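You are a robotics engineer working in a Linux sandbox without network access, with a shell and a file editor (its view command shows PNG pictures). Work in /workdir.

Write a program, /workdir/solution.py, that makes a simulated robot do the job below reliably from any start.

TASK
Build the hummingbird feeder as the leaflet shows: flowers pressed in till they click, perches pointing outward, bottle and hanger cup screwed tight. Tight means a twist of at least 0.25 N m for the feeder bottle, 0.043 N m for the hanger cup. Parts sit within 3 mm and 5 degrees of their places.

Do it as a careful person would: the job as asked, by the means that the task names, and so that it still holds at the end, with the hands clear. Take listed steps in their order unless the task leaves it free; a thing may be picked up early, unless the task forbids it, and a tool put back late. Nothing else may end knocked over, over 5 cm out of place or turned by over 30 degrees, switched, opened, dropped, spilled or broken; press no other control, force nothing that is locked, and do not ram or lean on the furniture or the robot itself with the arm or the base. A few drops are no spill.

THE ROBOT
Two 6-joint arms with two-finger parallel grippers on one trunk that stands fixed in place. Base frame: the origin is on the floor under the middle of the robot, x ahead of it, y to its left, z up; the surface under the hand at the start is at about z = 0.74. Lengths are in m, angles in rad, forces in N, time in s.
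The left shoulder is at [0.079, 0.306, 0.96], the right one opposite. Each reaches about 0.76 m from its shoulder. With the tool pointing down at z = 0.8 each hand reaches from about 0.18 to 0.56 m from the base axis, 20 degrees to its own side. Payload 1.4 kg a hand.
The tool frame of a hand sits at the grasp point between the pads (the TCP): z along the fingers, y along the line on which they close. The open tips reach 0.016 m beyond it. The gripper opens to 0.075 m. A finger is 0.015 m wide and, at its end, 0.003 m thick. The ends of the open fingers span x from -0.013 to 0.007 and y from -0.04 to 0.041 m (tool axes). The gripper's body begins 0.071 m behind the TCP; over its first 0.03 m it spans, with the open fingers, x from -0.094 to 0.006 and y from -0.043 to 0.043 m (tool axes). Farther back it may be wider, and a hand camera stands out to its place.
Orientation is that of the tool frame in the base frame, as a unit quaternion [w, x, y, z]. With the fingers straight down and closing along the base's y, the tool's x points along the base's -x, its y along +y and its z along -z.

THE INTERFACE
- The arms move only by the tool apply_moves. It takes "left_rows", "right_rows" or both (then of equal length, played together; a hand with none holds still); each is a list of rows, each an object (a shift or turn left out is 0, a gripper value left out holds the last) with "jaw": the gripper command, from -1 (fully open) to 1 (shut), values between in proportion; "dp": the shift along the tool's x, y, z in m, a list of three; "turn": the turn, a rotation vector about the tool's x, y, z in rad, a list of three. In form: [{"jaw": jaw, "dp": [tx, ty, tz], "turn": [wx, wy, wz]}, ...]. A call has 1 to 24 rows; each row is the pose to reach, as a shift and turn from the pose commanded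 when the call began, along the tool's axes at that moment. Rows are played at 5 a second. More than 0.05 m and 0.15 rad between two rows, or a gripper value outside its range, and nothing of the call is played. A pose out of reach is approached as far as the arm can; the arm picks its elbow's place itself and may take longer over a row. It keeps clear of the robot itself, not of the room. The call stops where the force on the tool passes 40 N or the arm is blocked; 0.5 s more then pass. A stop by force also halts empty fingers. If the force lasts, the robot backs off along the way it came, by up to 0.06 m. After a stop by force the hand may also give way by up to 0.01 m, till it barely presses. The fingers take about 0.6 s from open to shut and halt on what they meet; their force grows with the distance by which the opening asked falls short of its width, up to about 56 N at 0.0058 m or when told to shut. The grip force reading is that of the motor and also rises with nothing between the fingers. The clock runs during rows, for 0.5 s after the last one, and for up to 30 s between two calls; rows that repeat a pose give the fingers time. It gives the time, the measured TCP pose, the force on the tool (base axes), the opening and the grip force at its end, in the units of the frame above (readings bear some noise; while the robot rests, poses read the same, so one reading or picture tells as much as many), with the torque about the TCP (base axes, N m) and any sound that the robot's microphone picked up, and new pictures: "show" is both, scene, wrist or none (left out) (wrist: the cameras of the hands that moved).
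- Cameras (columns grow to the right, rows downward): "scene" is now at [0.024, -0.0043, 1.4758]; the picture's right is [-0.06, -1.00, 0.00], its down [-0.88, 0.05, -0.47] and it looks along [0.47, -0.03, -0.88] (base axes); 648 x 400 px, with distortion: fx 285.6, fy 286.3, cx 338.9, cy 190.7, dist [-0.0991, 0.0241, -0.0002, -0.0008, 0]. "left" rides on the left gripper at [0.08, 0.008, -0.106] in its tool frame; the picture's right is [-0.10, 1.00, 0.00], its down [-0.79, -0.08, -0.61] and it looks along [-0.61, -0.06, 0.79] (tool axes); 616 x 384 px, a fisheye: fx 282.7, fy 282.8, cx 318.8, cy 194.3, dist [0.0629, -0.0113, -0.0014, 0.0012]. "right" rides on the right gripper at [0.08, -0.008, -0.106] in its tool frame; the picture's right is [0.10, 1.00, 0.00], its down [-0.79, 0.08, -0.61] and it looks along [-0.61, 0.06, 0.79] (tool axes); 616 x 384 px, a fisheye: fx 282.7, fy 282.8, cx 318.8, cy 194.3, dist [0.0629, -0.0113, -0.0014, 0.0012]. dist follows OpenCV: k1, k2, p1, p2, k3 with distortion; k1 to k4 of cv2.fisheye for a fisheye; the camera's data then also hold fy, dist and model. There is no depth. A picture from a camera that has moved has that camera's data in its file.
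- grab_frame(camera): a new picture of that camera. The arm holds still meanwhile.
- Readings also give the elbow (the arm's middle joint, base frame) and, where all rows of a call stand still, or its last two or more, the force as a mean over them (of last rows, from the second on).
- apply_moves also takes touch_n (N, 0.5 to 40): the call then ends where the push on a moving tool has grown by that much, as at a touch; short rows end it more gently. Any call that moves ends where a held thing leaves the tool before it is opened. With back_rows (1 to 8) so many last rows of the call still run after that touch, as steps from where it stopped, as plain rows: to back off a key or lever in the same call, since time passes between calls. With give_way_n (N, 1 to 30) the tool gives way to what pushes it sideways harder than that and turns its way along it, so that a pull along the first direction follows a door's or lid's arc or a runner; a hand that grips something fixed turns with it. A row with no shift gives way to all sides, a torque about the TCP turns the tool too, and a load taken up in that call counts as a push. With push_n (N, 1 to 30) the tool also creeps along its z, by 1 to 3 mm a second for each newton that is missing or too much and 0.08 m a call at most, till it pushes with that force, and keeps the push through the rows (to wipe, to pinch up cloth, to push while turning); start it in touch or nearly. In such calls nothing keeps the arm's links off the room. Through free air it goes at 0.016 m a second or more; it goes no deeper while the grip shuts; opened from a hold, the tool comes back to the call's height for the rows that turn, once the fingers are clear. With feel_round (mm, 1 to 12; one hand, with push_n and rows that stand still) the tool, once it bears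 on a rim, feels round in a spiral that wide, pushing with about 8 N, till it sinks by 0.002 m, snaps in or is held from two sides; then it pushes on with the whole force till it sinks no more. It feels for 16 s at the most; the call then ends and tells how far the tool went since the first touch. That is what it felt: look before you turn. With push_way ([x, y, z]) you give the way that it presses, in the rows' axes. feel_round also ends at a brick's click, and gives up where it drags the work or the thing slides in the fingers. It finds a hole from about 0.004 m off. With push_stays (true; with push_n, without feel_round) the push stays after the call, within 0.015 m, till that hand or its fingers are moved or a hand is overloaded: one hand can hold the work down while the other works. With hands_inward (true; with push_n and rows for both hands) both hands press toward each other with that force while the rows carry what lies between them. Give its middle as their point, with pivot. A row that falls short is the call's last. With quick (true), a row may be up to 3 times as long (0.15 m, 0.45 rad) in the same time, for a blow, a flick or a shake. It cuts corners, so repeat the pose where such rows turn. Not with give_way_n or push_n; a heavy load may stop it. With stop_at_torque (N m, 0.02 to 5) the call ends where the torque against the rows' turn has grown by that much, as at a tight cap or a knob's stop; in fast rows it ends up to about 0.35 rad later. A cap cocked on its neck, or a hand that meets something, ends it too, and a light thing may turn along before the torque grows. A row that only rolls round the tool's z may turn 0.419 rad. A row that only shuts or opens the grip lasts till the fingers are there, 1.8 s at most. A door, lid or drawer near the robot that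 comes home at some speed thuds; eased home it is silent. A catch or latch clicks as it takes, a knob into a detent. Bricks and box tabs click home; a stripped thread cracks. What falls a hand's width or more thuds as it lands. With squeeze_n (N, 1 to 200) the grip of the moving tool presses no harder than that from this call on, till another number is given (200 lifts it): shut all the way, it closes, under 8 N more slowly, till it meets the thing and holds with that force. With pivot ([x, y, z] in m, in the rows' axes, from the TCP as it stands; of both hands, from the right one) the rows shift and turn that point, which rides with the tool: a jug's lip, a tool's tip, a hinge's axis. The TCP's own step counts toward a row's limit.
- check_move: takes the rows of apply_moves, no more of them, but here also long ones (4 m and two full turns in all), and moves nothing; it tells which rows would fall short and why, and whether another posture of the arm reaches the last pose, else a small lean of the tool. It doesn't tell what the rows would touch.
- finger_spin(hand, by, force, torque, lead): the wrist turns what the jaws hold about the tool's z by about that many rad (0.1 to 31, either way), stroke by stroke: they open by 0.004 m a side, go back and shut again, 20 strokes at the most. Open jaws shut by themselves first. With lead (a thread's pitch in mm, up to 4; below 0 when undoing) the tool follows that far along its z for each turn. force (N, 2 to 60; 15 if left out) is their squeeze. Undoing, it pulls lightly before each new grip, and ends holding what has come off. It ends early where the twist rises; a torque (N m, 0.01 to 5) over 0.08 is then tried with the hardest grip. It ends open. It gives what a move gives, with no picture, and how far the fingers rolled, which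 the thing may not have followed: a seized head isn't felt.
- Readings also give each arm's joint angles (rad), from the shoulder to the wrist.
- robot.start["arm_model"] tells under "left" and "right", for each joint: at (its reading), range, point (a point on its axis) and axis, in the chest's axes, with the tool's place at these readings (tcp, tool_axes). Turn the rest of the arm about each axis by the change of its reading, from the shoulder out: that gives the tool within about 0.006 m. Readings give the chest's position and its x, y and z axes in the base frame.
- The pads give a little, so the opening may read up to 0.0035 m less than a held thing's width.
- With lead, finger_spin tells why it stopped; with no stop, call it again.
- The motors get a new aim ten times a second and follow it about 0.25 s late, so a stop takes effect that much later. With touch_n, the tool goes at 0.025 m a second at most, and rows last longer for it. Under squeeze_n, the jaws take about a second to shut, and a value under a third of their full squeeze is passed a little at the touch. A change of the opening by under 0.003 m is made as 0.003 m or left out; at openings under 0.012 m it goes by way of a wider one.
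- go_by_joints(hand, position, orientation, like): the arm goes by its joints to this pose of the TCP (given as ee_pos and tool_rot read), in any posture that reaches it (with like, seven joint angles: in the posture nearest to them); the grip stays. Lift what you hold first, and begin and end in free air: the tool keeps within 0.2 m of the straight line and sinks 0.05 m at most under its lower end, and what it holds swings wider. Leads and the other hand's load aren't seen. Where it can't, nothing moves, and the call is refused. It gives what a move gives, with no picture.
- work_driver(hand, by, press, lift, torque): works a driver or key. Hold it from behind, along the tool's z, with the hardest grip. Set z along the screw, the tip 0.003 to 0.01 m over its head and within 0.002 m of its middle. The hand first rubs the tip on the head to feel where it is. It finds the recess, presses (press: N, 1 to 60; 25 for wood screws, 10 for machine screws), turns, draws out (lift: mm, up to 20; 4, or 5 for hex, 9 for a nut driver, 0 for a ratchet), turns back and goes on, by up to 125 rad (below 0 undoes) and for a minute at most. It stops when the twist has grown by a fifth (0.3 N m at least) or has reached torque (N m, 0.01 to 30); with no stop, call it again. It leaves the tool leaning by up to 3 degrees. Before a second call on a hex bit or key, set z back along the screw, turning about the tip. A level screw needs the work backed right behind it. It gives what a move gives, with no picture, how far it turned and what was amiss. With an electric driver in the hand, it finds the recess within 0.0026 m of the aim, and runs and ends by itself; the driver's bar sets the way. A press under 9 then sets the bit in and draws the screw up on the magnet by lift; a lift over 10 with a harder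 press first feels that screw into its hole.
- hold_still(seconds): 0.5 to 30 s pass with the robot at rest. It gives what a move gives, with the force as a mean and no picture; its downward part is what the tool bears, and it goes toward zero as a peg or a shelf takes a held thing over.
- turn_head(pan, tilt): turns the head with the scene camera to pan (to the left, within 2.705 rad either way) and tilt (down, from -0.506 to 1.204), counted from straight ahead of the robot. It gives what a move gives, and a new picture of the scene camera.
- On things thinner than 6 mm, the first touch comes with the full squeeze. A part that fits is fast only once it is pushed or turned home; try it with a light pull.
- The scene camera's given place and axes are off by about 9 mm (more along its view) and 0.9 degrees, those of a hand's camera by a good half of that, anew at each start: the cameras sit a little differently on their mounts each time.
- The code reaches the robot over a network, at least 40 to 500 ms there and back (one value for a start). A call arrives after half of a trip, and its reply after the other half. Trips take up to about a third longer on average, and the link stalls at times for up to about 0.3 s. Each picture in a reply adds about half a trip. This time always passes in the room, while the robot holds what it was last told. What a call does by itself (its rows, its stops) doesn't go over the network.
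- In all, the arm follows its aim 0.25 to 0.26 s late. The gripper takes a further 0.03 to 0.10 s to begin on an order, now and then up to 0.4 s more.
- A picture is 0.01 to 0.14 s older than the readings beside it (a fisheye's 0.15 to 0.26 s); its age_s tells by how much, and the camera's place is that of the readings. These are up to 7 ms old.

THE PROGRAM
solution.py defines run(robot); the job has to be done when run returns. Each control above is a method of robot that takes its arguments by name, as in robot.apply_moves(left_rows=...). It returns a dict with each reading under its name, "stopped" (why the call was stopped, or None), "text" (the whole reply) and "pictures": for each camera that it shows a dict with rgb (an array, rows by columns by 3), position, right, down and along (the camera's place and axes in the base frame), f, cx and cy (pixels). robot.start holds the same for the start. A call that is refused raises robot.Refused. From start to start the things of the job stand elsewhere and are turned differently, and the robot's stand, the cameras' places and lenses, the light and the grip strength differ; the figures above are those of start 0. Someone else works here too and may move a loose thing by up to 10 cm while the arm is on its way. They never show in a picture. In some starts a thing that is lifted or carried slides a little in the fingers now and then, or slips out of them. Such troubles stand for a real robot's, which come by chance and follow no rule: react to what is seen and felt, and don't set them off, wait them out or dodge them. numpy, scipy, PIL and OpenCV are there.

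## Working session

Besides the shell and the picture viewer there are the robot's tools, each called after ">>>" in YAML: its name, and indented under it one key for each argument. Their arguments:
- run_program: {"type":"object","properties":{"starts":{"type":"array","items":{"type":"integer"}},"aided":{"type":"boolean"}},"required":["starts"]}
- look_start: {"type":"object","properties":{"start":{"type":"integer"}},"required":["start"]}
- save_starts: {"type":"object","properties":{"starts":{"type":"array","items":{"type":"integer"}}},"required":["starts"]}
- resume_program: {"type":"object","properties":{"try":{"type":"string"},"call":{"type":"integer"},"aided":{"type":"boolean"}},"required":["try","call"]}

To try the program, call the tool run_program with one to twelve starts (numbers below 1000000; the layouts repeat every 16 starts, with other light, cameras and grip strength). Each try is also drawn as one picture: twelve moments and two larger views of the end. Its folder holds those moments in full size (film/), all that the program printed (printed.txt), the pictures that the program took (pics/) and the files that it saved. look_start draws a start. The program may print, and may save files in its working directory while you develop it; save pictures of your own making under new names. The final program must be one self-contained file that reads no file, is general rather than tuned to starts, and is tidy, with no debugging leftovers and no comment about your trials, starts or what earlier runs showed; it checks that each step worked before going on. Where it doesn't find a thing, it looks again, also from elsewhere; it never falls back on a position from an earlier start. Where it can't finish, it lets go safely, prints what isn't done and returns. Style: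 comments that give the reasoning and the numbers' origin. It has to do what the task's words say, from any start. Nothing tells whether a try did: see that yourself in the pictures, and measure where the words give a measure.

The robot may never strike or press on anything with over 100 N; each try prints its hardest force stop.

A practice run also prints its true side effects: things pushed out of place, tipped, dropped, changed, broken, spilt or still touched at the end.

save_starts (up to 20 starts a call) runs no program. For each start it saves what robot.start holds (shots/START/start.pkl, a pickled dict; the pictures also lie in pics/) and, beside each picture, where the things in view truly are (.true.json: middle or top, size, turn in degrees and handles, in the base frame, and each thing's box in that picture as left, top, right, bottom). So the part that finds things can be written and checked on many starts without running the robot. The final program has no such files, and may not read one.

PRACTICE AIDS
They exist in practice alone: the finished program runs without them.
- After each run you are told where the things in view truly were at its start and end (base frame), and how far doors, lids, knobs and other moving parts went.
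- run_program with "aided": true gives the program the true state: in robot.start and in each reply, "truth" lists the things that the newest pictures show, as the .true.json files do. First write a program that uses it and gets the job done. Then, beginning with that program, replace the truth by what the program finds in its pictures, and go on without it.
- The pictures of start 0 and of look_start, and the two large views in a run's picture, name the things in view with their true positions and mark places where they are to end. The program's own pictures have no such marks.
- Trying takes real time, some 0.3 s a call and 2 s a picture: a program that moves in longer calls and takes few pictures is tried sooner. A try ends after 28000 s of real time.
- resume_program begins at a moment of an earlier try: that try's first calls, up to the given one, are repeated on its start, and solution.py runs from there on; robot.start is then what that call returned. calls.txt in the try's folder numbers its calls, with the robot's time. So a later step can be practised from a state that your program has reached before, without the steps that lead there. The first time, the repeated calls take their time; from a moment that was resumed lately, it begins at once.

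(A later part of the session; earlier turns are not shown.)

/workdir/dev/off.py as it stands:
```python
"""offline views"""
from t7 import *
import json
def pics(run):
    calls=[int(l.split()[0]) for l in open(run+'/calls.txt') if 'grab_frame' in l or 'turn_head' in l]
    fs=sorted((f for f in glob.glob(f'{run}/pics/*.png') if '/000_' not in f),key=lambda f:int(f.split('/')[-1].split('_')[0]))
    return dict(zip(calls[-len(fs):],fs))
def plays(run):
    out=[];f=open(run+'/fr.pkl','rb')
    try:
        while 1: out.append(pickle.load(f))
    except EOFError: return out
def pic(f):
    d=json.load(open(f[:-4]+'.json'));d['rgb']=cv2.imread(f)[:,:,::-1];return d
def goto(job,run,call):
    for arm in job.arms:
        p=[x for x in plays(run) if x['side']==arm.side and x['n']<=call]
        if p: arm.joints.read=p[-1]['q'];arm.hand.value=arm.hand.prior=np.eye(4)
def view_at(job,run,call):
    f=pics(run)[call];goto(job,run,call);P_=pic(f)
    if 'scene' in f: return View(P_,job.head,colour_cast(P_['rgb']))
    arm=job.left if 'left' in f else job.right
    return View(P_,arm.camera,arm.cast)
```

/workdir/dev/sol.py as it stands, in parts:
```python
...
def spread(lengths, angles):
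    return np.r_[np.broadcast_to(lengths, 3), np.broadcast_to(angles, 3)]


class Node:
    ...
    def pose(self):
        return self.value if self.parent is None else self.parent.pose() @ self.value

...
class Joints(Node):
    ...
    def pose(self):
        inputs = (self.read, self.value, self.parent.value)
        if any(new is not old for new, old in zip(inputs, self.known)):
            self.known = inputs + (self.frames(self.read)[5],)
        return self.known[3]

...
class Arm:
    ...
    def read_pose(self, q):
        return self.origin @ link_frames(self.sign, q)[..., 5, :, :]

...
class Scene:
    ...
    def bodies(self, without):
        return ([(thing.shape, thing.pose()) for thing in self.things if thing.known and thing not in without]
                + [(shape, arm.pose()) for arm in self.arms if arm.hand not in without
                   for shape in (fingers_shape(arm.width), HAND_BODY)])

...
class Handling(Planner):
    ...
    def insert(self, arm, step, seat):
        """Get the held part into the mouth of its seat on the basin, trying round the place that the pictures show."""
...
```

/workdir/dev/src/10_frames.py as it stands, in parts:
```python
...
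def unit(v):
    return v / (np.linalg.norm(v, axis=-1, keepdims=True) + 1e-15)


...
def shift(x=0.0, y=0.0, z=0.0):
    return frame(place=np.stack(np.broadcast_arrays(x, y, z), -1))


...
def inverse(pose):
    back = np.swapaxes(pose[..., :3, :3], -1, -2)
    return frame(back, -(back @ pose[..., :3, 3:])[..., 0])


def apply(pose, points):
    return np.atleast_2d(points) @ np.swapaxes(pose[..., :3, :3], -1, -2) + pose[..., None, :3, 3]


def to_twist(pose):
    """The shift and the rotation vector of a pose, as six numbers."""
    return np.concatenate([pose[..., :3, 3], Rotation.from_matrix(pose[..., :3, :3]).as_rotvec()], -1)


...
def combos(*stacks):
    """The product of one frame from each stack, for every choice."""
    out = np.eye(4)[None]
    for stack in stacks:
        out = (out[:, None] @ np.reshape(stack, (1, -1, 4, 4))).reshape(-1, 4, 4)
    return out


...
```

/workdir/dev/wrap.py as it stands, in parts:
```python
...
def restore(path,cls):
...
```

View /workdir/tmp/a.png

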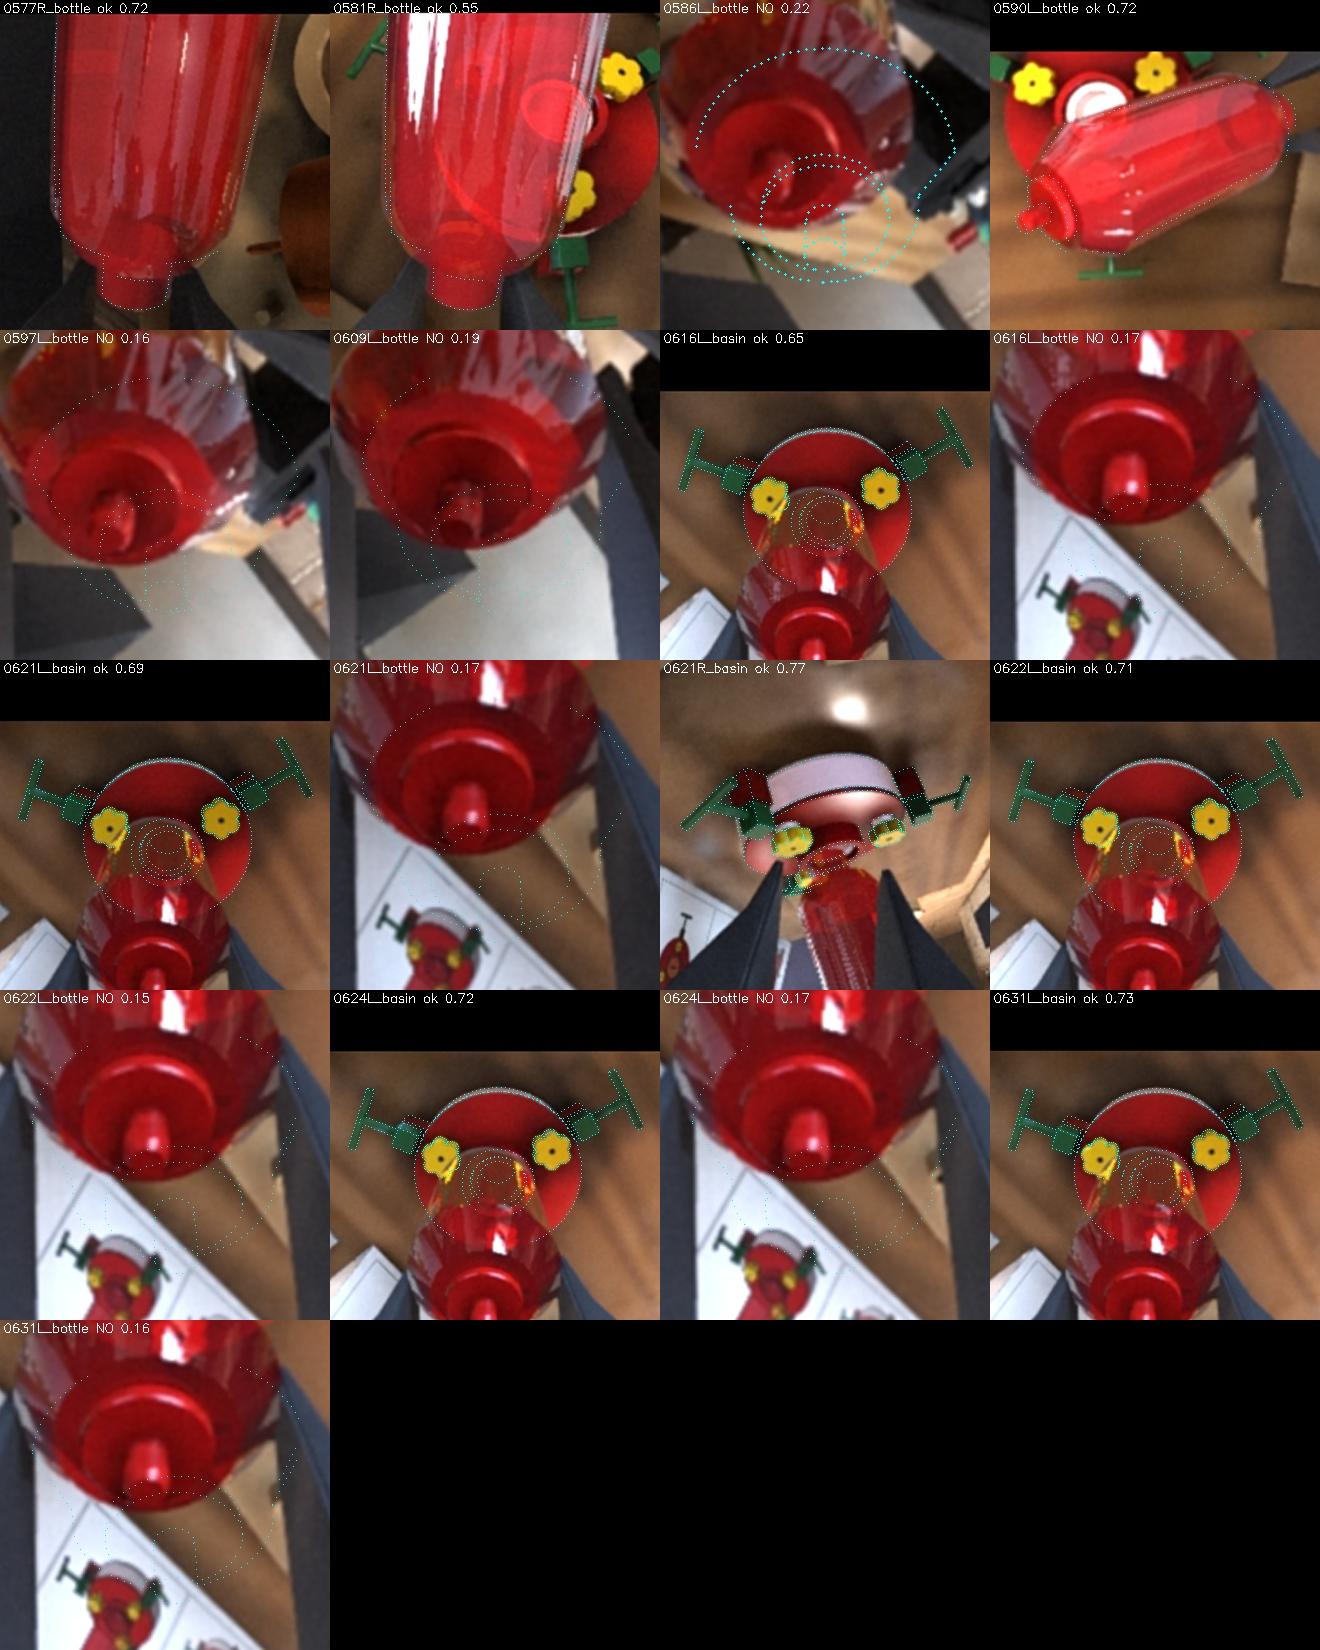

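```bash
cd /workdir/tmp/m && cat > ../z4.py <<'E'
import sys; sys.path.insert(0,'/workdir/dev')
from off import *
run='/workdir/runs/049_start104'
print(sorted(int(f.split('/')[-1][:-4]) for f in glob.glob(run+'/ck/*')))
job=restore(run+'/ck/577.pkl',Job);th=job.bottle
def wide(v,pose,tag):
    res=[]
    for d in combos(shift([0,-.008,.008]),shift(y=[0,-.008,.008]),shift(z=[0,-.008,-.016,.008])):
        f=Fit(v,[(th.shape,np.eye(4))],job.bodies([th]),pose@d,np.diag(spread(.01,.05)**2),WIDE);res.append((f.support,f.pose))
    res.sort(key=lambda e:-e[0])
    for s,p in res[:3]:
        top=lambda M:apply(M,np.array([0,0,.13]))[0]
        print(tag,round(s,2),'top moves (world)',((top(p)-top(pose))*1e3).round(1),'own',tw(to_twist(inverse(pose@shift(z=.13))@p@shift(z=.13))),'sight',unit(top(pose)-v.pose[:3,3]).round(2))
for c in (581,586,590,597):
    v=view_at(job,run,c);v.pose=v.camera.pose();wide(v,th.pose(),c)
    print(' q',job.left.q,job.right.q,'axis',th.pose()[:3,2], 'left tool z',job.left.pose()[:3,2],'x',job.left.pose()[:3,0])
for p in plays(run):
    if 631<p['n']<=641:
        arm=job.left if p['side']=='left' else job.right
        M=arm.read_pose(p['q']);print(p['n'],p['side'],M[:3,3].round(3),M[:3,2].round(2),M[:3,1].round(2),p['F'])
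print(job.edge)
E
OMP_NUM_THREADS=1 python3 ../z4.py
```

```text
[68, 202, 217, 236, 252, 268, 299, 315, 359, 377, 396, 412, 428, 441, 485, 535, 552, 577, 621, 631, 692, 742, 808, 857, 906, 973, 1027, 1080, 1153, 1202, 1252]
581 0.59 top moves (world) [ -1.7   3.6 -10. ] own [-6.7 -7.5 -3.8 mm 1.7 -2.4 -0.5 deg] sight [-0.24  0.87 -0.43]
581 0.58 top moves (world) [ -0.6  -4.6 -10.4] own [-2.0 -4.9 -10.1 mm -1.1 2.8 0.0 deg] sight [-0.24  0.87 -0.43]
581 0.58 top moves (world) [ -3.1   2.2 -10.1] own [-5.1 -8.3 -4.6 mm 2.5 -0.8 0.5 deg] sight [-0.24  0.87 -0.43]
 q [-0.728  0.101  1.828  1.256  1.598 -0.193] [0.224 0.54  2.096 0.581 0.848 1.491] axis [-0.231  0.699  0.677] left tool z [-0.005  0.001 -1.   ] x [-0.876 -0.482  0.004]
586 0.63 top moves (world) [  0.    2.8 -15.1] own [-9.6 -8.6 -8.3 mm 1.3 -1.2 1.7 deg] sight [-0.15 -0.94 -0.29]
586 0.6 top moves (world) [  0.1   2.7 -14.9] own [-9.5 -8.4 -8.3 mm 0.9 -0.8 -0.7 deg] sight [-0.15 -0.94 -0.29]
586 0.6 top moves (world) [  0.    3.4 -14.4] own [-9.7 -8.4 -7.3 mm 0.7 -0.4 -1.0 deg] sight [-0.15 -0.94 -0.29]
 q [ 0.84  -0.09   2.403  0.051  1.274 -1.042] [0.224 0.54  2.096 0.581 0.848 1.491] axis [-0.231  0.699  0.677] left tool z [ 0.221 -0.704 -0.675] x [ 0.532  0.667 -0.522]
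590 0.78 top moves (world) [-1.5 -0.6 -9.7] own [-3.8 -6.1 -6.7 mm 0.3 -2.0 -0.9 deg] sight [-0.09  0.24 -0.97]
590 0.77 top moves (world) [-1.3 -0.9 -8.8] own [-3.2 -5.5 -6.3 mm 0.3 -1.9 -1.1 deg] sight [-0.09  0.24 -0.97]
590 0.76 top moves (world) [-1.4 -0.6 -9.7] own [-3.8 -6.1 -6.7 mm 0.4 -2.1 -0.9 deg] sight [-0.09  0.24 -0.97]
 q [ 1.199  0.326  1.539  1.232  1.733 -1.918] [0.224 0.54  2.096 0.581 0.848 1.491] axis [-0.231  0.699  0.677] left tool z [ 0.17   0.003 -0.985] x [ 0.985 -0.003  0.17 ]
597 0.61 top moves (world) [ -1.5   2.2 -16.4] own [-9.1 -10.4 -9.2 mm 1.3 -0.0 0.9 deg] sight [-0.2  -0.96 -0.2 ]
597 0.61 top moves (world) [ -1.5   1.8 -16.6] own [-9.0 -10.4 -9.6 mm 1.4 -0.3 0.1 deg] sight [-0.2  -0.96 -0.2 ]
597 0.6 top moves (world) [ -1.6   1.7 -16.7] own [-8.9 -10.5 -9.7 mm 1.5 -0.7 0.3 deg] sight [-0.2  -0.96 -0.2 ]
 q [ 0.852 -0.019  2.414 -0.047  1.272 -1.032] [0.224 0.54  2.096 0.581 0.848 1.491] axis [-0.231  0.699  0.677] left tool z [ 0.218 -0.715 -0.664] x [ 0.537  0.656 -0.53 ]
634 right [ 0.248 -0.469  0.959] [ 0.02 -0.01 -1.  ] [0.52 0.85 0.01] [1.1, -0.3, -0.6]
637 left [0.258 0.387 0.829] [ 0.15  0.89 -0.43] [-0.92  0.29  0.28] [0.6, 0.7, -1.2]
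638 left [0.258 0.387 0.799] [ 0.15  0.89 -0.43] [-0.92  0.29  0.28] [1.0, 0.7, -1.4]
639 left [0.256 0.387 0.799] [ 0.15  0.89 -0.43] [-0.91  0.29  0.28] [0.4, 0.6, -3.0]
640 left [0.257 0.388 0.8  ] [ 0.15  0.89 -0.42] [-0.91  0.29  0.29] [0.1, -0.7, -0.3]
641 left [0.253 0.358 0.816] [ 0.16  0.89 -0.42] [-0.91  0.29  0.29] [-1.1, 0.3, -0.5]
0.12900000000000028
```

View /workdir/runs/049_start104/film.png

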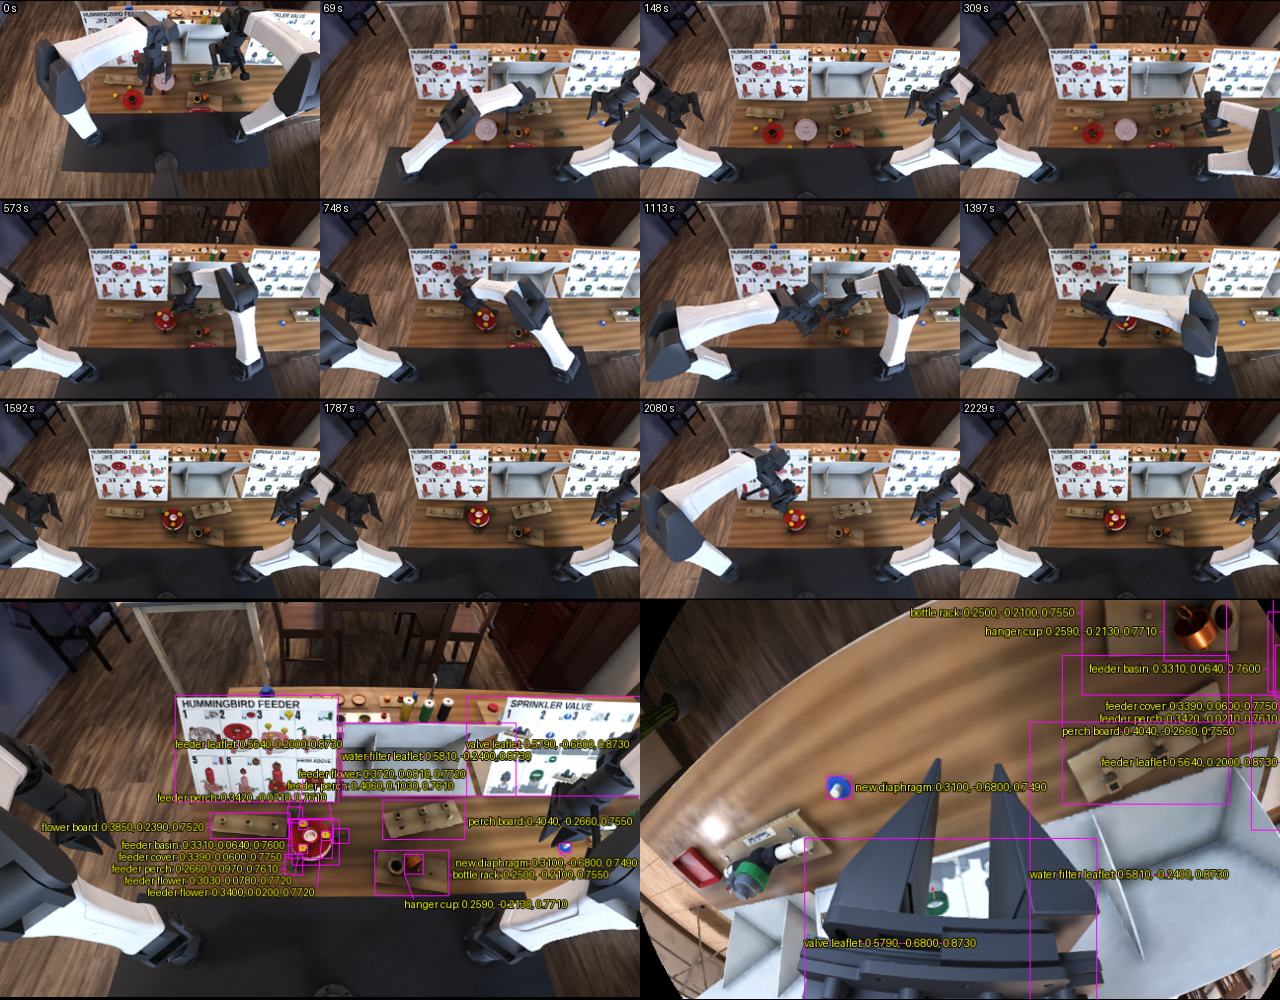

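```bash
cd /workdir/dev; ls; wc -l src/*.py; cat src/55_kinds.py
```

```text
__pycache__
batch.py
bfit.py
bfit2.py
body.py
build.py
bv.py
bv2.py
cal1.py
cal2.py
cal3.py
deck.py
deck2.py
deck3.py
dimfit.py
dims.py
dims2.py
ed.py
exp1.py
exp2.py
geo.py
kin.py
kin0.py
lay.py
lg.sh
load.py
mock.py
models.py
off.py
ov.py
rb.py
sheet.py
sol.py
src
t1.py
t2.py
t3.py
t4.py
t5.py
t6.py
t7.py
t8.py
undef.py
win.sh
wrap.py
wrapl.py
zoom.py
   128 src/10_frames.py
   216 src/20_shapes.py
   284 src/30_vision.py
    70 src/40_belief.py
   389 src/50_arm.py
   125 src/55_kinds.py
   242 src/60_scene.py
   175 src/70_motion.py
   164 src/75_finder.py
   202 src/80_plans.py
   254 src/85_handling.py
    76 src/87_sliding.py
    98 src/88_screwing.py
   263 src/90_job.py
  2686 total
# ---------------------------------------------------------------- the kinds of things, and how to hold them

class Grips:
    """Hand poses in a part's frame, with the width between the pads and whether they do for mounting."""

    def __init__(self, shape, spots, weight):
        """spots: (middle between the pads, turns of the closing line y, width, mm from the fingertips, mounts)."""
        poses, widths, mounts = [], [], []
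        for middle, turns, width, inset, mount in spots:
            some = combos(shift(*np.multiply(middle, MM)), turns, turn(Y, circle(24)), turn(Z, [0, np.pi]),
                          shift(z=(inset - FINGER[-1, 0]) * MM))
            some = some[self.gap(shape, some, (width + 5) * MM) > 1.5 * MM]
            poses.append(some)
            widths += [width * MM] * len(some)
            mounts.append(-some[:, 2, 2] > mount)
        self.poses, self.widths, self.mounts = np.concatenate(poses), np.array(widths), np.concatenate(mounts)
        # Thin spots make poor grips, and so do those far from the middle of a heavy part: the pads hold
        # about 0.08 N m before it swings round.
        levers = np.linalg.norm(self.poses[:, :3, 3] - shape.centre, axis=1)
        self.costs = 0.8 * (self.widths < 6 * MM) + 4 * ramp(weight * levers, 0.07, 0.09)

    @staticmethod
    def gap(shape, poses, opening):
        """How near the fingers are to the part itself."""
        hand = hand_spheres(opening)
        return (shape.distance(apply(poses, hand[:, :3]), 0.05) - hand[:, 3]).min(-1)


class Kind:
    """period: the turn about z after which it looks the same.  tumbles: the orientations to try when it may
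    lie any way.  level: it normally stands flat.  twins: poses that look nearly like its own.
    squeeze (N): enough to carry it, too little to dent it.  weight (N): as the hand reads it."""

    def __init__(self, name, shape, colour, period, tumbles=None, level=False, spots=(), squeeze=25, weight=0.0,
                 screwed=False, twins=()):
        self.name, self.shape, self.colour, self.period, self.twins = name, shape, colour, period, twins
        self.tumbles, self.level, self.squeeze, self.weight, self.screwed = tumbles, level, squeeze, weight, screwed
        self.grips = Grips(shape, spots, weight) if spots else None


def half_turn(count):
    return turn(Z, circle(count, np.pi))


def end_for_end(middle, count):
    """A part's poses when it is turned over about the middle of its wall."""
    return shift(z=middle) @ half_turn(count) @ turn(X, np.pi) @ shift(z=-middle)


# A grip mounts its part if the fingers point down the part's axis at least this well (a cosine).
# What is to be screwed has to be held straight from behind.
SLANTED, STRAIGHT, NEVER = 0.49, 0.999, 2  # up to 60 degrees off the axis; on it; not at all
# The spots' places and widths are those of the shapes' walls.
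BASIN = Kind("basin", basin_shape(), CLEAR, 2 * np.pi / 3, level=True, weight=2.0,
             spots=[((x, y, 15), turn(Z, angle), 16.6, 5.5, NEVER)
                    for (x, y), angle in zip(on_thirds(SOCKET_CIRCLE + 3), THIRDS)])
COVER = Kind("cover", cover_shape(), RED, 2 * np.pi / 3, all_turns(120, 4, 2 * np.pi / 3), level=True,
             spots=[((0, 0, z), half_turn(9), 46.6, 5.5, SLANTED) for z in (12, 14.5)])
FLOWER = Kind("flower", flower_shape(), YELLOW, np.pi / 3, all_turns(100, 2, np.pi / 3),
              spots=[((0, 0, 20), half_turn(3), 22.9, 4.5, SLANTED), ((0, 0, 5), half_turn(6), 7.4, 5, NEVER),
                     ((0, 0, 20), turn(Z, 30 * DEG) @ half_turn(3), 24.9, 4.5, NEVER)])
PERCH = Kind("perch", perch_shape(), GREEN, 2 * np.pi, all_turns(150, 20),
             spots=[((0, 0, 28), half_turn(1), 13.1, 6, SLANTED), ((2, 0, 31), half_turn(1), 13.1, 4.5, SLANTED),
                    ((0, 0, 8), half_turn(2), 10.1, 5, NEVER), ((21, 0, 25), turn(X, circle(12, np.pi)), 5, 4, NEVER)]
             + [((33.5, y, 25), turn(Y, circle(12, np.pi)) @ turn(Z, np.pi / 2), 5, 4, NEVER) for y in (-13, 13)])
BOTTLE = Kind("bottle", bottle_shape(), RED, 0, all_turns(500, 1), squeeze=45, weight=1.6, screwed=True,
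              twins=end_for_end(73 * MM, 1),
              spots=[((0, 0, z), half_turn(4), 55, 10, mount)
                     for z, mount in ((42, NEVER), (56, NEVER), (80, NEVER), (108, STRAIGHT))]
              + [((0, 0, 9), half_turn(12), 25.2, 6, NEVER)])
CUP = Kind("hanger cup", cup_shape(), COPPER, np.pi, all_turns(180, 3, np.pi), squeeze=15, screwed=True,
           twins=end_for_end(23 * MM, 4),
           spots=[((0, 0, 24), half_turn(12), 45.2, 6, STRAIGHT), ((0, 0, 3.5), half_turn(12), 18.8, 5, NEVER)])
# The boards that the parts came on are only known as obstacles.
BOARDS = [Kind("flower board", flower_board_shape(), BOARD, np.pi, level=True),
          Kind("perch board", perch_board_shape(), BOARD, 2 * np.pi, level=True),
          Kind("bottle rack", rack_shape(), BOARD, 2 * np.pi, level=True)]
# The gripper's body and roll housing, as far as they hide things from the other camera.
HAND_BODY = Shape([(prism(oblong(-94, 6, -43, 43), -101, -57), NOTHING),
                   (prism(ring(32, 10, (-44, 0)), -200, -100), NOTHING)])

# How far a thing may have shifted unseen: standing flat, lying any way, in the fingers, mounted.
SLACK_LEVEL, SLACK_LOOSE = spread((0.02, 0.02, 0), (0, 0, 0.2)), spread(0.008, 0.15)
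SLACK_HELD, SLACK_MOUNTED = spread(3 * MM, 0.15), spread(2.5 * MM, 0.1)


class Thing(Node):
    def __init__(self, belief, kind):
        self.kind, self.shape, self.known, self.slack = kind, kind.shape, False, SLACK_LOOSE
        self.failed, self.turned = [], 0.0  # the picks that did not work; how far it has been screwed down
        super().__init__(belief, None, np.eye(4), np.zeros(6))

    def give(self):
        """Its motions along and about the axes in which it gives: at its middle, its seat or the pads."""
        seat = np.eye(4) if isinstance(self.parent, Thing) else inverse(self.value)
        axes = adjoint(shift(*self.shape.centre) if self.parent is None else seat)
        axes[5] *= self.kind.period > 0  # no picture shows a round thing's turn about its axis
        return axes

    def blur(self, deviation):
        return self.give() @ super().blur(deviation) @ self.give().T

    def put(self, parent, pose, deviation, slack):
        self.reset(parent, pose if parent is None else inverse(parent.pose()) @ pose, deviation)
        self.known, self.slack = True, slack

    def lose(self):
        self.put(None, self.pose(), SLACK_LOOSE, SLACK_LOOSE)
        self.known = False

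    def stand(self, pose, doubt):
        """Level on the table at this place and heading."""
        pose = shift(pose[0, 3], pose[1, 3], TABLE) @ turn(Z, heading(pose))
        self.put(None, pose, spread((doubt, doubt, 1 * MM), (0.003, 0.003, doubt / 0.04)), SLACK_LEVEL)

    def trouble(self, arm):
        """An added cost for each grip: those like one that has failed are tried last."""
        poses = self.kind.grips.poses
        return sum((3 * ramp(angle_between(poses, pick.grip), 0.7, 0) for pick in self.failed if pick.arm is arm),
                   np.zeros(len(poses)))

    def middle(self):
        return apply(self.pose(), self.shape.centre)[0]
```

```bash
cd /workdir/dev; cat src/80_plans.py
```

```text
# ---------------------------------------------------------------- choosing grips

BACK = 0.035  # the fingers come to a grip, and leave it, straight along themselves from this far
LIFT = 0.03  # more than any part sits deep in its board or seat
LEAST = 1.2 * MM  # the tightest clearance that is planned for fingers: what they settle to
# In a tight spot grips are varied: less deep, nearer to an edge of the pads, leaning between their 15 degree steps.
TWEAKS = combos(shift(z=[0, -2 * MM]), shift([0, -4 * MM, 4 * MM]), turn(Y, np.array([0, 5, -5]) * DEG))
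# What is tried in turn, with the clearance asked; at the last a finger may brush a neighbour.
TIERS = ((TWEAKS[:1], 3 * MM), (TWEAKS, LEAST), (TWEAKS, -2.5 * MM))
HANDOVER = 2.5  # its cost, against those of tight or awkward grips
# The giver's hand poses that are tried for a hand-over: in front of the robot, a little above the table.
MEETINGS = combos(shift([0.33, 0.41]), shift(y=[-0.1, 0, 0.1]), shift(z=TABLE + np.array([0.09, 0.15])),
                  all_turns(70, 10))


Pick = namedtuple("Pick", "cost thing arm index grip width opening")


def awkwardness(postures, clearance, least=LEAST):
    """A cost for tight spots and for postures near the arm's limits; infinite where it does not go at all."""
    free = leeway(postures).min(-1)
    return np.where((free > 0.06) & (clearance > least),
                    2 * ramp(free, 0.35, 0.06) + np.maximum(6 - clearance / MM, 0) ** 2 / 8, np.inf)


def along(poses, distances):
    return poses[..., None, :, :] @ shift(z=-np.asarray(distances))


def lift_off(thing):
    """Up, and near the robot also forward, because its deck overhangs the table."""
    return shift(0.025 * ramp(thing.middle()[0] - DECK[0], 0.09, 0.04), 0, LIFT)


class Planner(Finder):
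    """Which hand takes a part, and how, so that it can be mounted; by way of the other hand if need be."""

    def hand_clearance(self, arm, postures, openings, without):
        """The least clearance over each row of postures (n, m, 6), with each row's opening."""
        least = np.full(len(postures), -1.0)
        for opening in np.unique(openings):
            rows = np.flatnonzero((openings == opening) & (leeway(postures).min(-1) > 0.06))
            for some in np.array_split(rows, len(rows) // 100 + 1):
                centres, radii = arm_spheres(arm.joints.frames(postures[some]), opening)
                least[some] = np.minimum(self.clearance(centres, radii, without, 6 * MM),
                                         from_refusal(arm, postures[some], opening)).min(-1)
        return least

    def picks(self, arm, thing, tweaks, least):
        """All ways to take a thing where it lies: the best variant of each grip, wide open or barely."""
        grips = thing.kind.grips
        poses = thing.pose() @ grips.poses
        # Fingers that point upward, or close steeply, would be in the table.
        index = np.flatnonzero((poses[:, 2, 2] < 0.1)
                               & (abs(poses[:, 2, 1]) * (grips.widths / 2 + 4 * MM) < poses[:, 2, 3] - TABLE))
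        index = index[leeway(arm.solve(poses[index])) > -0.1]
        varied, widths = combos(grips.poses[index], tweaks), np.repeat(grips.widths[index], len(tweaks))
        poses = thing.pose() @ varied
        postures = arm.solve(np.concatenate([along(poses, [0, 0.012, BACK]), (lift_off(thing) @ poses)[:, None]], 1))
        openings = np.minimum(widths + [[16 * MM], [9 * MM]], FULL_OPENING)
        costs = np.array([awkwardness(postures, self.hand_clearance(arm, postures, some, [thing]), least)
                          for some in openings])
        for row, k in zip(*np.nonzero(np.isfinite(costs))):
            gap = grips.gap(thing.shape, along(varied[k], [0, 0.01, 0.02]), openings[row, k]).min()
            costs[row, k] += 0.6 * row + ramp(gap, 4 * MM, 0) + 1.5 * (1 + poses[k, 2, 2]) if gap > 0 else np.inf
        # Where the hand already is, it has had the best look.
        costs += 1.5 * ramp(abs(np.nan_to_num(postures[:, 2]) - arm.q).max(-1), 0.15, 0.5)
        costs = costs.reshape(2, len(index), len(tweaks))
        costs += 0.15 * np.linalg.norm(to_twist(tweaks) / spread(MM, 0.05), axis=1)
        if thing.kind.screwed:
            costs[:, grips.mounts[index], 1:] = np.inf
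        extra, out = grips.costs + thing.trouble(arm), []
        for n in np.flatnonzero(np.isfinite(costs).any((0, 2))):
            row, tweak = np.unravel_index(costs[:, n].argmin(), (2, len(tweaks)))
            k = n * len(tweaks) + tweak
            out.append(Pick(costs[row, n, tweak] + extra[index[n]], thing, arm, index[n], varied[k], widths[k],
                            openings[row, k]))
        return out

    def all_picks(self, things):
        """The picks of the first tier that has any that have not failed yet, cheapest first."""
        for tier in TIERS:
            picks = sorted((pick for thing in things for arm in self.arms for pick in self.picks(arm, thing, *tier)),
                           key=lambda pick: pick.cost)
            if any(pick.thing.trouble(pick.arm)[pick.index] < 4 for pick in picks):
                break
        return picks

    def puts(self, arm, thing, grips, widths, seats):
        """For each grip: what it costs to mount the thing with it, and the best of the seats (basin's frame)."""
        poses = (self.basin.pose() @ seats)[None] @ grips[:, None]
        flat = poses.reshape(-1, 4, 4)
        postures = arm.solve(np.concatenate([along(flat, [0, 0.015, BACK]), (shift(z=LIFT) @ flat)[:, None]], 1))
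        openings = np.repeat(widths, len(seats)) + 7 * MM
        costs = awkwardness(postures, self.hand_clearance(arm, postures, openings, [thing])) + 5 * (1 + flat[:, 2, 2])
        # A camera that is nearly level with the part sees neither the seat nor, behind the collar, the part.
        steepness = unit((flat @ arm.camera.value)[:, :3, 3] - flat[:, :3, 3])[:, 2]
        costs += np.where(steepness > 0.25, 8 * ramp(steepness, 0.5, 0.1), np.inf)
        costs = costs.reshape(len(grips), len(seats))
        if thing.kind.screwed:  # the seats run counterclockwise; the hand needs room to turn the other way
            blocked = np.isinf(costs).astype(int)
            costs += 0.5 * blocked.sum(1, keepdims=True) + 2 * sum(np.roll(blocked, k, 1) for k in (1, 2, 3))
        return costs.min(1), seats[costs.argmin(1)]

    def meetings(self, giver):
        postures = giver.solve(MEETINGS)
        good = leeway(postures) > 0.2
        centres, radii = arm_spheres(giver.joints.frames(postures[good]), 0.04)
        good[good] = np.minimum(self.clearance(centres, radii), from_refusal(giver, postures[good], 0.04)) > 0.9 * ROOM
        return MEETINGS[good], postures[good]

    def meeting(self, giver, thing, grip, other_grip, choices):
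        """The cost of a hand-over between two grips, and the giver's posture for it."""
        taker, (poses, postures) = giver.other, choices
        parts = poses @ inverse(grip)
        takes = taker.solve(along(parts @ other_grip, [0, BACK]))
        backs = giver.solve(poses @ shift(z=-BACK))
        # Low, and not over the basin, in case the part should drop.
        costs = (awkwardness(np.concatenate([takes, postures[:, None], backs[:, None]], 1), ROOM)
                 + (parts[:, 2, 3] - TABLE) / 0.12
                 + ramp(np.linalg.norm(parts[:, :2, 3] - self.basin.pose()[:2, 3], axis=1), 0.14, 0.08)
                 + 2 * ramp(parts[:, 0, 3] - self.edge, 0.08, 0))
        for k in np.argsort(costs)[:12]:
            if np.isinf(costs[k]):
                break
            centres, radii = arm_spheres(taker.joints.frames(takes[k]), FULL_OPENING)
            own_centres, own_radii = arm_spheres(giver.joints.frames(postures[k]), 0.04)
            links = len(LINK_SPHERES)
            apart = min(gaps(centres[:, -links:], radii[-links:], own_centres, own_radii).min(),
                        gaps(centres, radii, own_centres[-links:], own_radii[-links:]).min())
            points = apply(parts[k], thing.shape.skin(8 * MM)[0])
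            if min(apart, self.clearance(centres, radii, [thing]).min(), self.clearance(points, 0.005, [thing]),
                   from_refusal(taker, takes[k], FULL_OPENING).min()) > 0.9 * ROOM:
                return costs[k], postures[k]
        return np.inf, None

    @staticmethod
    def share(grip, width, other_grips, other_widths):
        """The gap between two hands on one part: both shut, as the second comes open, and as the first leaves open."""
        out = []
        for other, other_width in zip(inverse(grip) @ other_grips, other_widths):
            least = -1.0
            if other[2, 2] < 0.55:  # nearer to parallel than this, the grippers' bodies always meet
                shut, other_shut = hand_spheres(width), hand_spheres(other_width)
                least = gaps(apply(other, other_shut[:, :3]), other_shut[:, 3], shut[:, :3], shut[:, 3]).min()
                for first, second, pose in ((width, other_width + 11 * MM, other),
                                            (other_width, width + 8 * MM, inverse(other))):
                    still, moving = hand_spheres(first), hand_spheres(second)
                    if least > 0:
                        centres = apply(along(pose, [0, 0.01, 0.022]), moving[:, :3])
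                        least = min(least, gaps(centres, moving[:, 3], still[:, :3], still[:, 3]).min())
            out.append(least)
        return np.array(out)

    def onward(self, giver, thing, grip, width, goals, depth):
        """The cheapest way on from a grip by hand-overs: its cost, the taker's grip and the giver's posture.

        goals: for each arm, what it costs to mount the thing with each grip.
        """
        taker, grips = giver.other, thing.kind.grips
        costs = goals[taker].copy() if depth == 1 else grips.costs.copy()
        usable = np.flatnonzero(np.isfinite(costs))
        between = self.share(grip, width, grips.poses[usable], grips.widths[usable])
        tightness = 3 * ramp(between, 7 * MM, 1.5 * MM) + 4 * ramp(between, 3 * MM, 0)
        costs[usable] += np.where(between > 0, tightness, np.inf)
        best = np.inf, None, None
        for k in np.argsort(costs)[:8 if depth == 1 else 25]:
            if costs[k] + HANDOVER * depth >= best[0]:
                break
            cost, posture = self.meeting(giver, thing, grip, grips.poses[k], self.choices[giver])
            if depth > 1 and np.isfinite(cost):
                cost += self.onward(taker, thing, grips.poses[k], grips.widths[k], goals, depth - 1)[0]
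            best = min(best, (costs[k] + cost + HANDOVER, k, posture), key=lambda way: way[0])
        return best

    def goals(self, thing, seats):
        """What it costs each arm to mount a thing with each of its grips."""
        grips, costs = thing.kind.grips, {}
        self.choices = {arm: self.meetings(arm) for arm in self.arms}
        for arm in self.arms:
            costs[arm] = np.full(len(grips.poses), np.inf)
            some = grips.mounts
            costs[arm][some] = self.puts(arm, thing, grips.poses[some], grips.widths[some], seats)[0]
        self.mounter = min(self.arms, key=lambda arm: costs[arm].min())
        return costs

    def plan(self, things, goals):
        """The pick that leads to mounting one of the things most easily.

        Failing that, any pick: the part is then laid down again, nearer to the hand that can mount it.
        """
        floor, picks = min(costs.min() for costs in goals.values()), self.all_picks(things)
        if np.isinf(floor) or not picks:
            return None
        least, best = min(((pick.cost + goals[pick.arm][pick.index], pick) for pick in picks), key=lambda way: way[0])
        for depth, count in ((1, 60), (2, 6)):
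            fitting = [pick for pick in picks if np.isfinite(goals[pick.arm.other if depth == 1 else pick.arm]).any()]
            for pick in fitting[:count] if depth == 1 or np.isinf(least) else ():
                if pick.cost + HANDOVER * depth + floor + 1 < least:
                    cost = pick.cost + self.onward(pick.arm, pick.thing, pick.grip, pick.width, goals, depth)[0]
                    least, best = min((least, best), (cost, pick), key=lambda way: way[0])
        return best
```

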